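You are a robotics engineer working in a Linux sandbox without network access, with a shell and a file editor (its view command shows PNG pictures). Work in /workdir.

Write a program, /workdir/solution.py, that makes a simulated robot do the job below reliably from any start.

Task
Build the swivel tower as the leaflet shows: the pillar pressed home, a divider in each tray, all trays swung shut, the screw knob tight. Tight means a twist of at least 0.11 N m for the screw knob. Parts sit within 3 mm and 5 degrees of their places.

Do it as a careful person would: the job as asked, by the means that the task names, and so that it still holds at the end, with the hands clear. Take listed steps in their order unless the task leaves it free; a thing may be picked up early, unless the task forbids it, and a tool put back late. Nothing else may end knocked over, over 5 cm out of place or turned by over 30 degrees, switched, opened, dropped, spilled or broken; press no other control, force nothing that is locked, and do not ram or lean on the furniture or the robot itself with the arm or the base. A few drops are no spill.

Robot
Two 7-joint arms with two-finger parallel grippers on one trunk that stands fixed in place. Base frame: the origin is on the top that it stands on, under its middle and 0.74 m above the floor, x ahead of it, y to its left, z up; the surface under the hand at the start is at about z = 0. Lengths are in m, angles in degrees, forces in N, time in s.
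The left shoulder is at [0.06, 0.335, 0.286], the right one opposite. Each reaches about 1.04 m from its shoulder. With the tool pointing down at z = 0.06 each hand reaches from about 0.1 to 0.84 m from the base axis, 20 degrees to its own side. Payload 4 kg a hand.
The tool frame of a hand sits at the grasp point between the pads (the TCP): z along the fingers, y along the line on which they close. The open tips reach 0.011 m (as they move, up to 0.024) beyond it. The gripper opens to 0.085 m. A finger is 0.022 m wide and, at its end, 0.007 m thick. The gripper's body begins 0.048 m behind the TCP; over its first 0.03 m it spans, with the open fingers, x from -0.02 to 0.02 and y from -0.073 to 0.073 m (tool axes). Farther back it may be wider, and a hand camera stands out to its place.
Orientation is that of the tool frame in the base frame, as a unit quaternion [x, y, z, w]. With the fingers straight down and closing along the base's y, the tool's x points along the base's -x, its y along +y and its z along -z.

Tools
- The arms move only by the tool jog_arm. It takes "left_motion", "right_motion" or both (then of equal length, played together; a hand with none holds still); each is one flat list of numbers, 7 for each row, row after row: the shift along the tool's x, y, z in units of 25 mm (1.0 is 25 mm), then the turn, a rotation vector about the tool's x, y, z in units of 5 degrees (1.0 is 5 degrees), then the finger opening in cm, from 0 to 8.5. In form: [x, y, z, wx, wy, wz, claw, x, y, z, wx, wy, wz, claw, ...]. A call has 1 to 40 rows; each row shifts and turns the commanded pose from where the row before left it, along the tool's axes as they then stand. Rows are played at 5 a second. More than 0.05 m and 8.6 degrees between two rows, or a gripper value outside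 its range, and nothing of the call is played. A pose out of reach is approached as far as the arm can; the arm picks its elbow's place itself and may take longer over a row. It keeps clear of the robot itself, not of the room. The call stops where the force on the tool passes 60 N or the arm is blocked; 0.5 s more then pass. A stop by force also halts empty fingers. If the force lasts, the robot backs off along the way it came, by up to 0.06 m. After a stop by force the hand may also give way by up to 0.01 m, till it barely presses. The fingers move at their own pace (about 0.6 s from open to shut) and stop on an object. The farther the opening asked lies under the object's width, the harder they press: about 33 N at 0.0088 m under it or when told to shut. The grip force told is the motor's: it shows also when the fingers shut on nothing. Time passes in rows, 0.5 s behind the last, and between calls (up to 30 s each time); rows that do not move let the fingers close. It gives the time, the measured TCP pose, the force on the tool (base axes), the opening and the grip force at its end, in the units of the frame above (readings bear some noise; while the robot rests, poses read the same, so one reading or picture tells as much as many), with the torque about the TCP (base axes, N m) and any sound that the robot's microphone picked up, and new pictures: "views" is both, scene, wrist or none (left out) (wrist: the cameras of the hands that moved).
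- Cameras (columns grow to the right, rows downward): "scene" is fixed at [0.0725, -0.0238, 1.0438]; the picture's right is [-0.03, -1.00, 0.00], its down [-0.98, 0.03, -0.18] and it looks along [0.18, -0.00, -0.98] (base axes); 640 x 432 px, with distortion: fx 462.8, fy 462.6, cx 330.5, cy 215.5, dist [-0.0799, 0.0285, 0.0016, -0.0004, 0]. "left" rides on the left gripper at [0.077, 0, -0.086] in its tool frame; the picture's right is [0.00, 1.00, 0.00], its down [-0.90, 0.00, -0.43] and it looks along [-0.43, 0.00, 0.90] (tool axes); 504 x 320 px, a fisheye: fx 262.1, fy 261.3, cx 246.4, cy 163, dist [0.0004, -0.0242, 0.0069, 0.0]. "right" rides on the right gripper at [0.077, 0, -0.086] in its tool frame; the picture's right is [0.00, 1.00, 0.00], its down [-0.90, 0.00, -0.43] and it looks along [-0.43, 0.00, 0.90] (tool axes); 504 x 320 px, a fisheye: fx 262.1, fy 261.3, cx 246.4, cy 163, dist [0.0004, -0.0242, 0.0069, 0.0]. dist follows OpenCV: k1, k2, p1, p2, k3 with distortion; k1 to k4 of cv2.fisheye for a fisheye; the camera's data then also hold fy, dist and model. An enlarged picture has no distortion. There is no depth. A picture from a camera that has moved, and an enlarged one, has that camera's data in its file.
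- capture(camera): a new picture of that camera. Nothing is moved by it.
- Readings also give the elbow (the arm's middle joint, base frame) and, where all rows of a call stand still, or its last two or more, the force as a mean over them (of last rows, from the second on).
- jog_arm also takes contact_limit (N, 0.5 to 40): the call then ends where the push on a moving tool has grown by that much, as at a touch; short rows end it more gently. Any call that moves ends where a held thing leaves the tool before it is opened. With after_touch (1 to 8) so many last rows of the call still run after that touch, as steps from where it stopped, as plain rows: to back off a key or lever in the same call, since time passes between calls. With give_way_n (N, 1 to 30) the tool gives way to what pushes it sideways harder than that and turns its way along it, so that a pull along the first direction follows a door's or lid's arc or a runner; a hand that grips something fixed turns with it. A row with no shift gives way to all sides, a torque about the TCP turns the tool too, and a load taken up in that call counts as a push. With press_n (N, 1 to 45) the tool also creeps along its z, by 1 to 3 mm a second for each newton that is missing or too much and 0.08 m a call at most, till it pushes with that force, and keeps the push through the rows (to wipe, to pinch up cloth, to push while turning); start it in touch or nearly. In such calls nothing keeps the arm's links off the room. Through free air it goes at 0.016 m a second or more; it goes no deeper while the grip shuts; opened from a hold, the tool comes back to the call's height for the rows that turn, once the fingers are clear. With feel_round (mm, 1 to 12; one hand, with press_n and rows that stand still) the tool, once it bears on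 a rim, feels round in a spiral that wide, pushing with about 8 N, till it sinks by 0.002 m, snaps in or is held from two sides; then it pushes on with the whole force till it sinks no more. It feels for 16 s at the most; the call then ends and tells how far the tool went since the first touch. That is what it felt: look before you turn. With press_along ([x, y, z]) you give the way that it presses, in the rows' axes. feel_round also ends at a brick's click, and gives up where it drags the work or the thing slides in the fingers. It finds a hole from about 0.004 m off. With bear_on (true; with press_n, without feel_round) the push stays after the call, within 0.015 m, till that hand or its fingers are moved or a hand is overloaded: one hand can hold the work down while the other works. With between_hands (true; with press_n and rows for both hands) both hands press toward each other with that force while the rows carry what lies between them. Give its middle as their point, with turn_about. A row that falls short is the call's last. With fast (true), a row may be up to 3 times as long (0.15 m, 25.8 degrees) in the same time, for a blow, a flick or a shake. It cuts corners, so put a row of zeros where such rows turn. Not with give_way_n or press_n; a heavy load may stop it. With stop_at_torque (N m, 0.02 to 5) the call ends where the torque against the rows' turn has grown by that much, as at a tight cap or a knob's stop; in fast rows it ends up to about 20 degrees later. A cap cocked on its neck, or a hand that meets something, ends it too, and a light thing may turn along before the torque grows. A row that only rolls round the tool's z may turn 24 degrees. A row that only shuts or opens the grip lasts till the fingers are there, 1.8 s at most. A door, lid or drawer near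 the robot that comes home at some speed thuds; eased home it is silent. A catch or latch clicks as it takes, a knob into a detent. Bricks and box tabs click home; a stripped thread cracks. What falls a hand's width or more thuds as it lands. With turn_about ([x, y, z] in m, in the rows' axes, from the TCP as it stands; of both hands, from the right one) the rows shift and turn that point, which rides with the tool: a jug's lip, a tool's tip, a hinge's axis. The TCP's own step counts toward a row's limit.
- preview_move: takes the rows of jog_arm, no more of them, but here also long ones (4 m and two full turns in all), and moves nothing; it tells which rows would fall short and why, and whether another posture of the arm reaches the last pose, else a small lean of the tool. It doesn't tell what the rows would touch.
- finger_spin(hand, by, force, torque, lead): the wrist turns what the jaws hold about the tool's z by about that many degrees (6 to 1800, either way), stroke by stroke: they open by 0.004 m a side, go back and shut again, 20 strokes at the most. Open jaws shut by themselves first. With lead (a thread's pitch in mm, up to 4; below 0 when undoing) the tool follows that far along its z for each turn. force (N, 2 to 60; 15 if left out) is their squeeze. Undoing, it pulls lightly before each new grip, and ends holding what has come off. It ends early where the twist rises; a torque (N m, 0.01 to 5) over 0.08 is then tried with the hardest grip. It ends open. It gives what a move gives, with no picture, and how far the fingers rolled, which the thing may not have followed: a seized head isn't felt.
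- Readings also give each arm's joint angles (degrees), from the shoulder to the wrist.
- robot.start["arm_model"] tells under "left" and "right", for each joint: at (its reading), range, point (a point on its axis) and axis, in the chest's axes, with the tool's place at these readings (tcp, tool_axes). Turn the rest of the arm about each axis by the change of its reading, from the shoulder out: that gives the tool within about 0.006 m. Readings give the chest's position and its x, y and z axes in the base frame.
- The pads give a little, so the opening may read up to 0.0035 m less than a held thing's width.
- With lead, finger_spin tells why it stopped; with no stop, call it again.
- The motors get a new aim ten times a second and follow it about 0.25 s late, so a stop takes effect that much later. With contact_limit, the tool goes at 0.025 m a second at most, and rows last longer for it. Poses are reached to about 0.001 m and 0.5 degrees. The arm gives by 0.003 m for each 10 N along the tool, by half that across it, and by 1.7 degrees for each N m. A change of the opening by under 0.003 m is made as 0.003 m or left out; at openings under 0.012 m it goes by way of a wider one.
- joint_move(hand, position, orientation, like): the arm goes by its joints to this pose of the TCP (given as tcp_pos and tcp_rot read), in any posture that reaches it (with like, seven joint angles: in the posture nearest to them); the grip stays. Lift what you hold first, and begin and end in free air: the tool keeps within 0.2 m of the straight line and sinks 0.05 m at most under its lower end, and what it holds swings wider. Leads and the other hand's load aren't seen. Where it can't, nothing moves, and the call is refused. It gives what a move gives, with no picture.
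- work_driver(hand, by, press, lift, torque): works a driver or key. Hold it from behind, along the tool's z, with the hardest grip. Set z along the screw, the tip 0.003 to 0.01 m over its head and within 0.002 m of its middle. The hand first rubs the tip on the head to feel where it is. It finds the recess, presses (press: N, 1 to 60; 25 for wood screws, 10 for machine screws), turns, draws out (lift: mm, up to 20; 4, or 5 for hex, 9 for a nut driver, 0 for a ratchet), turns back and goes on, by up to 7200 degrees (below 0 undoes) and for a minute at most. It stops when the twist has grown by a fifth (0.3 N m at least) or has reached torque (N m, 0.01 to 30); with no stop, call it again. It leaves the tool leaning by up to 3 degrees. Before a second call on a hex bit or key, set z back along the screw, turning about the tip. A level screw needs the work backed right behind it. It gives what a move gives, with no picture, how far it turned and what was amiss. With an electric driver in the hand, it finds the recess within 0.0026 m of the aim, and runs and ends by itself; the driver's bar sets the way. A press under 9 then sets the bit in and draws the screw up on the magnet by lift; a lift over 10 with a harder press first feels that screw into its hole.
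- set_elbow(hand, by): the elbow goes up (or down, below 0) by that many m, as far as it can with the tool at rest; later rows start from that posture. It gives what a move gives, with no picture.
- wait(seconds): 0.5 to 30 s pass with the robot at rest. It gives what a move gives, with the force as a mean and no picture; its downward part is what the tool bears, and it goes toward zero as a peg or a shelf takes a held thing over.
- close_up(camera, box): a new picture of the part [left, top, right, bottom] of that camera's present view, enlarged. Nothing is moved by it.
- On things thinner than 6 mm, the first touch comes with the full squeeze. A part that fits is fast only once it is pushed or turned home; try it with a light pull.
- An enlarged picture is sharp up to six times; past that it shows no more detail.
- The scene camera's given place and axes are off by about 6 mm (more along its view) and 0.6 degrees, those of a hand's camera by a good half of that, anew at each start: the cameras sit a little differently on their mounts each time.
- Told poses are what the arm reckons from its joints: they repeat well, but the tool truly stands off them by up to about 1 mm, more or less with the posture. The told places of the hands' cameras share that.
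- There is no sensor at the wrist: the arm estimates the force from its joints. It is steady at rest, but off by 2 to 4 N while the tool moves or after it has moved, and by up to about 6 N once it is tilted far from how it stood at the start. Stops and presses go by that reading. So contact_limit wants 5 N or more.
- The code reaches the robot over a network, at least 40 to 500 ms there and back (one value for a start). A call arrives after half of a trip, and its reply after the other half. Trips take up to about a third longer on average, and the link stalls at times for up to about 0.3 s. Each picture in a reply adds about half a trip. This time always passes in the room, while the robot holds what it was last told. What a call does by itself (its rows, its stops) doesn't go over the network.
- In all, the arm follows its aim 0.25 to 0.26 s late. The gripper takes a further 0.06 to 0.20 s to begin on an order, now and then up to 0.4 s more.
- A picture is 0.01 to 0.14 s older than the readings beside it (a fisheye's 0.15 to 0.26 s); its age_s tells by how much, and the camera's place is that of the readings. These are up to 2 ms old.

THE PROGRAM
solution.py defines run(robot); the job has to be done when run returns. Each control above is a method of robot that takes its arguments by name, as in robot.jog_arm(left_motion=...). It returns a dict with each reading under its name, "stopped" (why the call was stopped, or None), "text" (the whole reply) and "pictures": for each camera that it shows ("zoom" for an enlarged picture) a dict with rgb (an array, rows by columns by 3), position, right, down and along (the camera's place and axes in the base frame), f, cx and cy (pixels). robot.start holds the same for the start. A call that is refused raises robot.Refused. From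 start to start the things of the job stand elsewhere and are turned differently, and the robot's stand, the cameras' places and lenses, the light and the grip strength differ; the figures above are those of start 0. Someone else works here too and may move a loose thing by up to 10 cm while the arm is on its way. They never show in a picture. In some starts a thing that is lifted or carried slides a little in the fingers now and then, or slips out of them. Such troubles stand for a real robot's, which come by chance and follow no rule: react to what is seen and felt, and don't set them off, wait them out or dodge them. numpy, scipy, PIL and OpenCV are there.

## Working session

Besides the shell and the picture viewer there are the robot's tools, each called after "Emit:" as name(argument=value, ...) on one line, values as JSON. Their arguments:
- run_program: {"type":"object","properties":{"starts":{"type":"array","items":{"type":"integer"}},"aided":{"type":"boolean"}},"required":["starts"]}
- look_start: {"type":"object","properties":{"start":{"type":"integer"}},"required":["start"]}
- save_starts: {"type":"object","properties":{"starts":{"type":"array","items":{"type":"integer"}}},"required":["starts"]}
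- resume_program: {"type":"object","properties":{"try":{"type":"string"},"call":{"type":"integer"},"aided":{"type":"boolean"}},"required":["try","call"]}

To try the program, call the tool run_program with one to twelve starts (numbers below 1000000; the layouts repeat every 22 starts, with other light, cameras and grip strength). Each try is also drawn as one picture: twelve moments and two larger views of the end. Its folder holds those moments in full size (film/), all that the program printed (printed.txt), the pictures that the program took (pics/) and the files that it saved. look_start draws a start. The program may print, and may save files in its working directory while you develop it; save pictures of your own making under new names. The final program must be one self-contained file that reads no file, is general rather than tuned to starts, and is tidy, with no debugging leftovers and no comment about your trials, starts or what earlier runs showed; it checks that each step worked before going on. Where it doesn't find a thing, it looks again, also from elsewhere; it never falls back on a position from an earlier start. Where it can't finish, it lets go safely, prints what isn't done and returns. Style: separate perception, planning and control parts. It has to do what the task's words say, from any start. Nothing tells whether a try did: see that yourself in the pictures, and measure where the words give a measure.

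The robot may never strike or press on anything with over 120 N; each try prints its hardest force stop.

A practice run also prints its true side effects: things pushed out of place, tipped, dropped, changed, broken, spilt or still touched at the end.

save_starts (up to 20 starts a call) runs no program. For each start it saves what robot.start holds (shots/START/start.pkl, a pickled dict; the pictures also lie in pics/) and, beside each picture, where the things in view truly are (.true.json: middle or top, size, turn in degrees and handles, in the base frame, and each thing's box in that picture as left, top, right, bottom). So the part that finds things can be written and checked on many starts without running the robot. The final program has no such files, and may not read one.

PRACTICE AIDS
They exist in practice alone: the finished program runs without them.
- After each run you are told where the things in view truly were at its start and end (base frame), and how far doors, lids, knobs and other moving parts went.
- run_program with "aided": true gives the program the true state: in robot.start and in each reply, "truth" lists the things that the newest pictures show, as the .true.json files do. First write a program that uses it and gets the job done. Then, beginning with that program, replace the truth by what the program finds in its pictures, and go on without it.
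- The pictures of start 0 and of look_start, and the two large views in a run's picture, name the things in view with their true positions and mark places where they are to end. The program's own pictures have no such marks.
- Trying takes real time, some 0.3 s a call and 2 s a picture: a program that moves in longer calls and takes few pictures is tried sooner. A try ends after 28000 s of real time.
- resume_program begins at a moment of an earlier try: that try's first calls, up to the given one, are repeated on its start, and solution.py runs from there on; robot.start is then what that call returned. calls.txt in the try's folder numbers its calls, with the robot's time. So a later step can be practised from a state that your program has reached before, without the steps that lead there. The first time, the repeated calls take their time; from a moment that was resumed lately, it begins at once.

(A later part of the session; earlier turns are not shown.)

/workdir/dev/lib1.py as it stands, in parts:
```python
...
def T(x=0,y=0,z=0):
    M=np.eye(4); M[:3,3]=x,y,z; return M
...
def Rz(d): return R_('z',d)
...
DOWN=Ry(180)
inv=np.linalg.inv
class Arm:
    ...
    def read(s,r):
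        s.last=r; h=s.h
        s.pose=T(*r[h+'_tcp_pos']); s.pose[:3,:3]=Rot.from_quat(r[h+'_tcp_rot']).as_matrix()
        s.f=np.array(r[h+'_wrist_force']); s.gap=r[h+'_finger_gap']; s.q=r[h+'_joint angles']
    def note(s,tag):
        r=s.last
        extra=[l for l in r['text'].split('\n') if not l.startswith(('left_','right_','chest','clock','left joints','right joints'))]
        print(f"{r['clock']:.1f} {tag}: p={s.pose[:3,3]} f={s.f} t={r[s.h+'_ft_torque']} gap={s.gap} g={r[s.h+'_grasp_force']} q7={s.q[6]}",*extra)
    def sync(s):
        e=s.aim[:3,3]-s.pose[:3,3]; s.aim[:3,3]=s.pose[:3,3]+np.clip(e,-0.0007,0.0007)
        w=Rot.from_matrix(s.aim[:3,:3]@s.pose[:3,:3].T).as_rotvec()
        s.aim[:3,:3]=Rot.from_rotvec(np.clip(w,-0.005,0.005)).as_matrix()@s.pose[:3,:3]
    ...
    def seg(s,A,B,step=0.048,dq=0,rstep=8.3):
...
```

View /workdir/dev/m6.png

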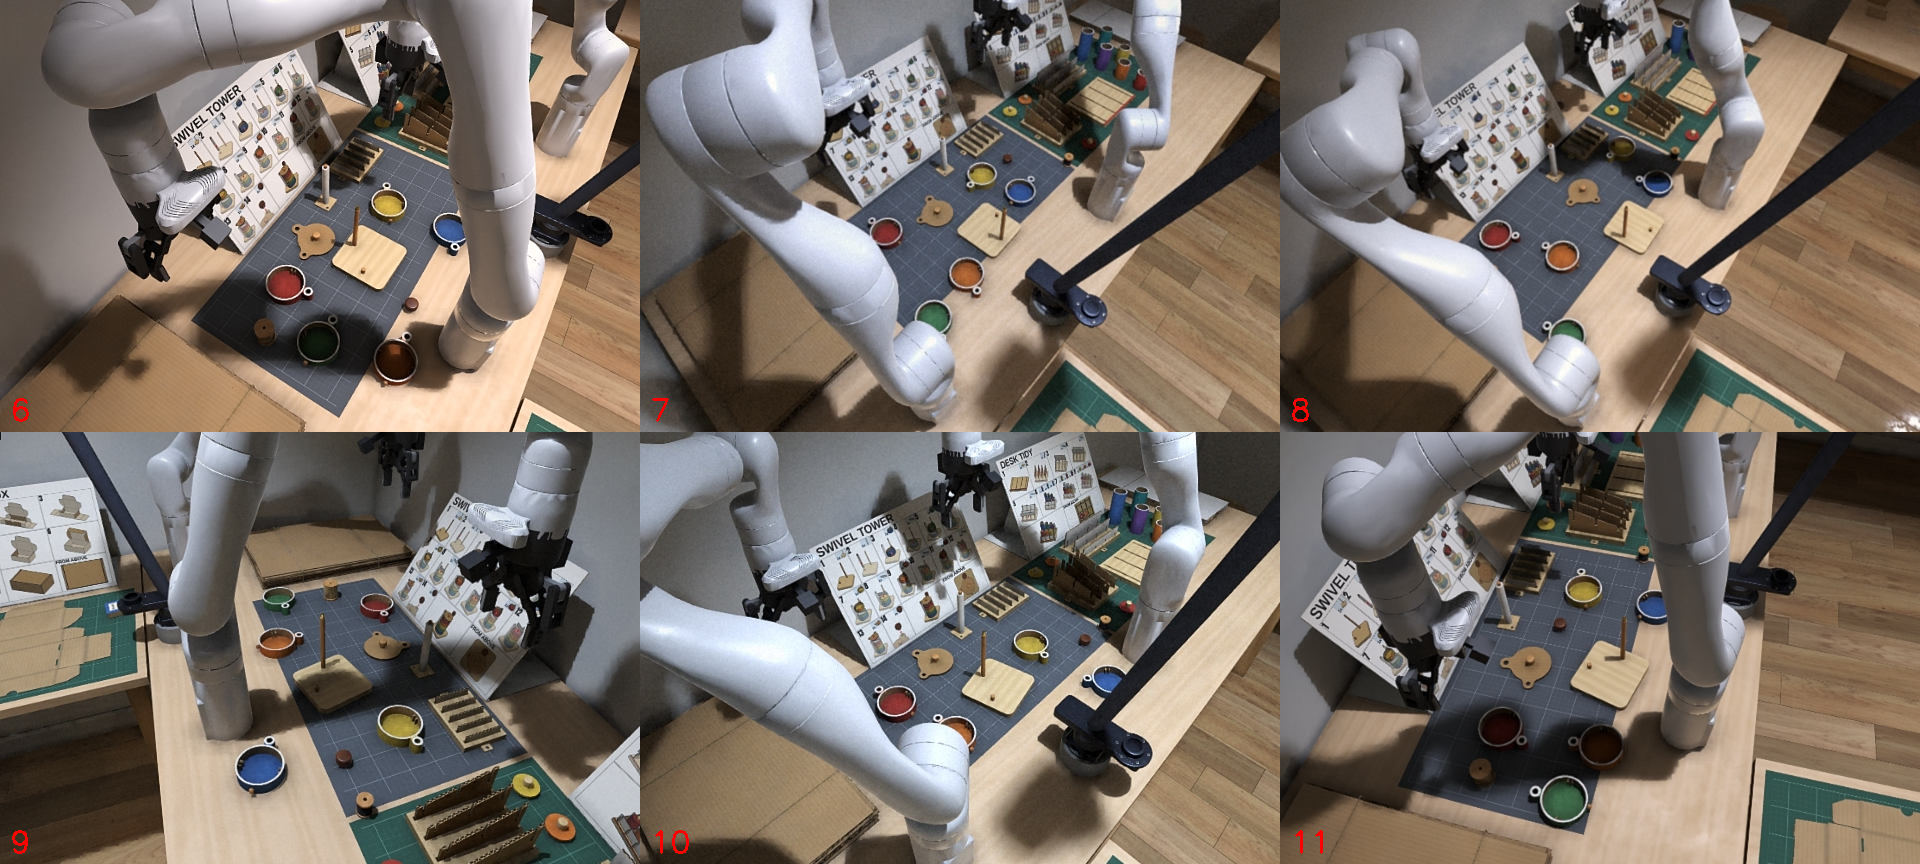

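View /workdir/dev/m12.png

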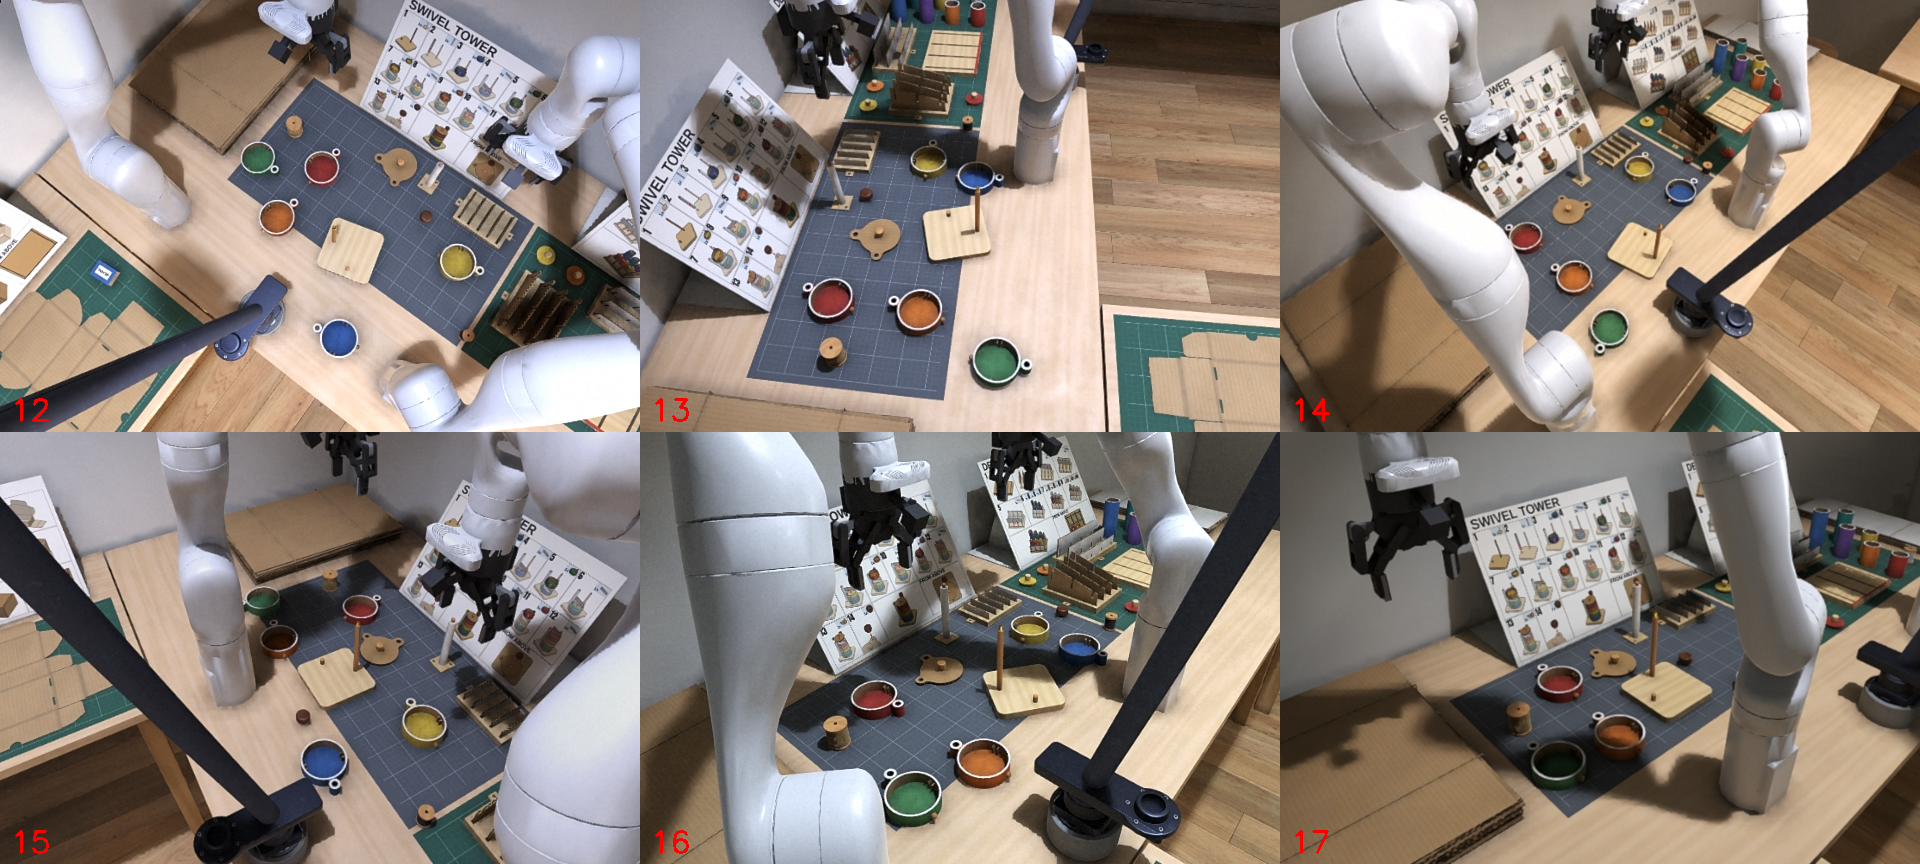

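```bash
cd /workdir; cat > dev/layouts.py <<'E'
import json,glob,pickle,numpy as np
def layout(s):
    th={}
    for f in sorted(glob.glob(f'/workdir/shots/{s}/pics/*.true.json')):
        for t in json.load(open(f))['things']:
            k=t['name']
            if k=='white divider': k+=f"{t['centre'][1]:.3f}"
            th[k]=t
    return list(th.values())
def start(s): return pickle.load(open(f'/workdir/shots/{s}/start.pkl','rb'))
if __name__=='__main__':
    for s in range(20):
        L=layout(s); d=start(s)
        o=f"{s:2d} L{np.round(d['left_tcp_pos'],2).tolist()} R{np.round(d['right_tcp_pos'],2).tolist()} "
        for n in ['white pillar','tower foot','blue','green','yellow','orange','red','tower lid','screw knob','leaflet']:
            t=[t for t in L if t['name'].startswith(n)]
            o+=f"{n.split()[-1][:2]}"+(f"({t[0]['centre'][0]*100:.0f},{t[0]['centre'][1]*100:.0f},{t[0]['yaw']:.0f}) " if t else '(?) ')
        print(o)
E
python3 dev/layouts.py; python3 -c "
import sys; sys.path.insert(0,'dev')
from layouts import *
for s in (0,13):
  d=start(s); print(d['left_tcp_rot'],d['right_tcp_rot'],d['left_joint angles'],d['right_joint angles'])
print(d['arm_model']['left']); print([k for k in d])
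"
```

```text
 0 L[0.43, 0.17, 0.35] R[0.42, -0.18, 0.32] pi(48,-13,-90) fo(26,-6,17) bl(28,-27,-22) gr(21,21,-80) ye(40,-15,-1) or(27,10,-78) re(45,12,102) li(42,-1,-77) kn(38,-30,85) le(64,-9,-90) 
 1 L[0.45, 0.09, 0.31] R[0.48, -0.26, 0.33] pi(48,-13,-90) fo(17,-9,-13) bl(21,-27,-140) gr(28,22,-158) ye(35,-31,-165) or(17,6,-81) re(45,11,-108) li(46,-4,-92) kn(37,-14,10) le(64,-9,-88) 
 2 L[0.4, 0.22, 0.32] R[0.44, -0.13, 0.31] pi(48,-3,-90) fo(19,2,37) bl(21,-16,-154) gr(25,33,61) ye(34,-19,-165) or(24,19,-69) re(39,22,88) li(44,10,-87) kn(33,1,-168) le(64,3,-90) 
 3 L[0.44, 0.13, 0.32] R[0.47, -0.28, 0.31] pi(48,-13,-90) fo(26,-5,74) bl(19,-24,156) gr(26,22,-100) ye(35,-30,79) or(25,10,-84) re(46,10,-92) li(41,-1,-87) kn(57,-35,-66) le(?) 
 4 L[0.54, 0.05, 0.35] R[0.46, -0.41, 0.26] pi(42,-18,-90) fo(21,-12,-79) bl(3,-19,8) gr(5,13,-84) ye(23,-30,-139) or(21,3,106) re(38,8,-90) li(40,-8,103) kn(36,-25,98) le(?) 
 5 L[0.48, 0.25, 0.27] R[0.44, -0.13, 0.29] pi(48,-3,-90) fo(30,3,-98) bl(18,-14,-101) gr(22,33,-7) ye(33,-19,-142) or(23,17,-83) re(41,19,-96) li(46,7,-100) kn(16,6,-24) le(64,1,-90) 
 6 L[0.45, 0.56, 0.34] R[0.37, 0.06, 0.28] pi(48,17,-90) fo(31,25,-92) bl(18,10,32) gr(30,47,180) ye(34,10,-146) or(16,42,-177) re(42,40,98) li(45,28,-90) kn(18,31,-176) le(?) 
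 7 L[0.43, 0.16, 0.35] R[0.45, -0.3, 0.32] pi(48,-13,-90) fo(24,-6,93) bl(26,-21,-177) gr(17,21,66) ye(37,-17,4) or(19,8,70) re(43,13,-86) li(39,0,-110) kn(36,-28,-109) le(?) 
 8 L[0.52, 0.15, 0.24] R[0.5, -0.37, 0.27] pi(48,-13,-90) fo(19,-11,2) bl(22,-26,-66) gr(16,23,-82) ye(37,-31,-10) or(29,7,-87) re(46,12,119) li(36,-12,-5) kn(64,-36,84) le(?) 
 9 L[0.54, -0.02, 0.29] R[0.45, -0.55, 0.28] pi(48,-33,-90) fo(28,-30,13) bl(9,-46,-33) gr(26,3,-176) ye(35,-47,-172) or(21,-14,-93) re(48,-9,175) li(44,-22,-100) kn(23,-49,90) le(?) 
10 L[0.46, 0.29, 0.25] R[0.45, -0.11, 0.31] pi(42,-8,-90) fo(24,-1,-77) bl(7,-18,-48) gr(18,28,-100) ye(26,-16,76) or(22,15,-90) re(36,18,-83) li(40,5,-76) kn(18,-26,13) le(58,-6,-89) 
11 L[0.42, 0.46, 0.25] R[0.38, 0.03, 0.26] pi(48,17,-90) fo(22,25,166) bl(16,6,141) gr(25,52,-90) ye(34,5,-158) or(21,41,-82) re(39,42,70) li(40,28,-78) kn(36,16,95) le(?) 
12 L[0.43, 0.17, 0.32] R[0.49, -0.24, 0.27] pi(48,-13,-90) fo(23,-7,15) bl(6,-16,12) gr(28,23,180) ye(35,-29,-167) or(20,11,-102) re(36,10,-96) li(46,-4,19) kn(40,-17,-168) le(64,-8,-90) 
13 L[0.43, 0.46, 0.34] R[0.37, 0.05, 0.34] pi(48,47,-90) fo(22,53,106) bl(18,38,88) gr(11,80,86) ye(30,33,178) or(27,72,-104) re(44,71,-109) li(38,56,-87) kn(42,45,-162) le(?) 
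14 L[0.44, 0.14, 0.28] R[0.51, -0.3, 0.29] pi(48,-13,-90) fo(20,-5,101) bl(23,-28,172) gr(12,16,19) ye(38,-27,-160) or(27,11,-74) re(44,11,-77) li(42,-4,157) kn(29,-39,-71) le(64,-9,-90) 
15 L[0.39, 0.43, 0.33] R[0.37, 0.06, 0.27] pi(48,17,-90) fo(25,24,-92) bl(13,8,171) gr(22,54,83) ye(34,6,-7) or(20,40,-12) re(41,40,-82) li(39,28,-90) kn(15,19,57) le(?) 
16 L[0.38, -0.0, 0.28] R[0.45, -0.43, 0.28] pi(48,-23,-90) fo(24,-18,-35) bl(22,-36,91) gr(22,12,-94) ye(35,-36,-165) or(18,0,-83) re(42,1,103) li(41,-13,-100) kn(34,-47,-103) le(?) 
17 L[0.41, 0.63, 0.31] R[0.37, 0.03, 0.29] pi(48,17,-90) fo(30,26,-90) bl(24,-0,-88) gr(28,52,-78) ye(20,12,-169) or(27,41,-89) re(44,40,-88) li(44,28,-86) kn(34,16,-6) le(?) 
18 L[0.49, 0.23, 0.28] R[0.43, -0.15, 0.31] pi(48,-8,-90) fo(22,-8,-102) bl(18,-24,-101) gr(20,26,175) ye(38,-22,-160) or(19,12,173) re(34,16,102) li(47,5,-3) kn(39,-33,-80) le(64,-3,-91) 
19 L[0.42, 0.63, 0.26] R[0.38, 0.0, 0.29] pi(48,17,-90) fo(30,21,-177) bl(14,5,134) gr(28,53,-86) ye(32,4,-104) or(21,36,-89) re(47,41,169) li(44,26,-91) kn(60,-7,85) le(?) 
[0.0, 1.0, 0.0, 0.0] [0.001, 1.0, 0.001, 0.0] [4.2, 14.4, -25.9, 83.4, 6.3, 83.6, 149.8] [-11.7, 17.6, -46.2, 89.8, 12.8, 78.1, 144.2]
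[0.0, 1.0, 0.001, 0.0] [0.0, 1.0, 0.001, 0.0] [24.6, 14.8, 57.5, 90.2, -12.5, 81.9, -146.2] [50.8, 25.3, 0.3, 66.9, -0.2, 87.7, 129.5]
{'at': [24.57, 14.76, 57.5, 90.24, -12.46, 81.87, -146.15], 'range': [[-175.0, 175.0], [-126.0, 126.0], [-175.0, 175.0], [2.0, 145.0], [-175.0, 175.0], [-117.0, 117.0], [-175.0, 175.0]], 'point': [[0.06, 0.33, -0.1283], [0.0622, 0.3349, 0.0], [0.1136, 0.3184, 0.2035], [0.1657, 0.2908, 0.4055], [0.3404, 0.4005, 0.3748], [0.4275, 0.4588, 0.3599], [0.4276, 0.4588, 0.1924]], 'axis': [[0.0, 0.0, -1.0], [0.4159, 0.9094, 0.0], [0.2317, -0.1059, 0.967], [-0.5183, 0.8278, 0.2149], [0.8222, 0.5514, -0.1409], [-0.5568, 0.8306, 0.0013], [-0.0002, 0.0014, -1.0]], 'slides': [False, False, False, False, False, False, False], 'tcp': [0.4276, 0.459, 0.0504], 'tool_axes': [[-1.0, 0.0001, 0.0002], [0.0001, 1.0, 0.0014], [-0.0002, 0.0014, -1.0]]}
['stopped', 'text', 'clock', 'left_tcp_pos', 'left_tcp_rot', 'left_wrist_force', 'left_ft_torque', 'left_finger_gap', 'left_grasp_force', 'left_joint angles', 'left_elbow', 'right_tcp_pos', 'right_tcp_rot', 'right_wrist_force', 'right_ft_torque', 'right_finger_gap', 'right_grasp_force', 'right_joint angles', 'right_elbow', 'chest position', 'chest axes', 'pictures', 'arm_model']
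```

```bash
cd /workdir; cat dev/lib1.py > solution.py; cat >> solution.py <<'E'
def both(robot,arms,paths,**kw):
    n=max(len(p) for p in paths); args={}
    for a,p in zip(arms,paths):
        p=p+[p[-1]]*(n-len(p)+1); rows=[]; c=a.aim
        for P in p:
            D=inv(c)@P; rows+=list(D[:3,3]/0.025)+list(np.degrees(Rot.from_matrix(D[:3,:3]).as_rotvec())/5)+[8.5]; c=P
        a.aim=c.copy(); args[a.h+'_motion']=[float(x) for x in rows]
    r=robot.jog_arm(**args,**kw)
    for a in arms: a.read(r); a.sync(); a.note('')
    return r
def run(robot):
    import time
    t0=time.time()
    arms=[Arm(robot,'left'),Arm(robot,'right')]
    log=[robot.start]
    r=both(robot,arms,[a.seg(a.aim,T(0.31,a.aim[1,3],0.37)@DOWN)[0] for a in arms],views='both'); log.append(r)
    for a in arms: a.sgn=-np.sign(a.q[6]*(1 if a.h=='left' else -1))
    z=robot.close_up(camera='left',box=[230,0,490,200]); log.append(z)
    for k in range(2):
        r=both(robot,arms,[[a.aim@Rz(a.sgn*20*i) for i in range(1,7)] for a in arms],views='wrist'); log.append(r)
    pickle.dump(log,open('log.pkl','wb'))
    print('real',t0,time.time())
E
```

```text
(no output)
```

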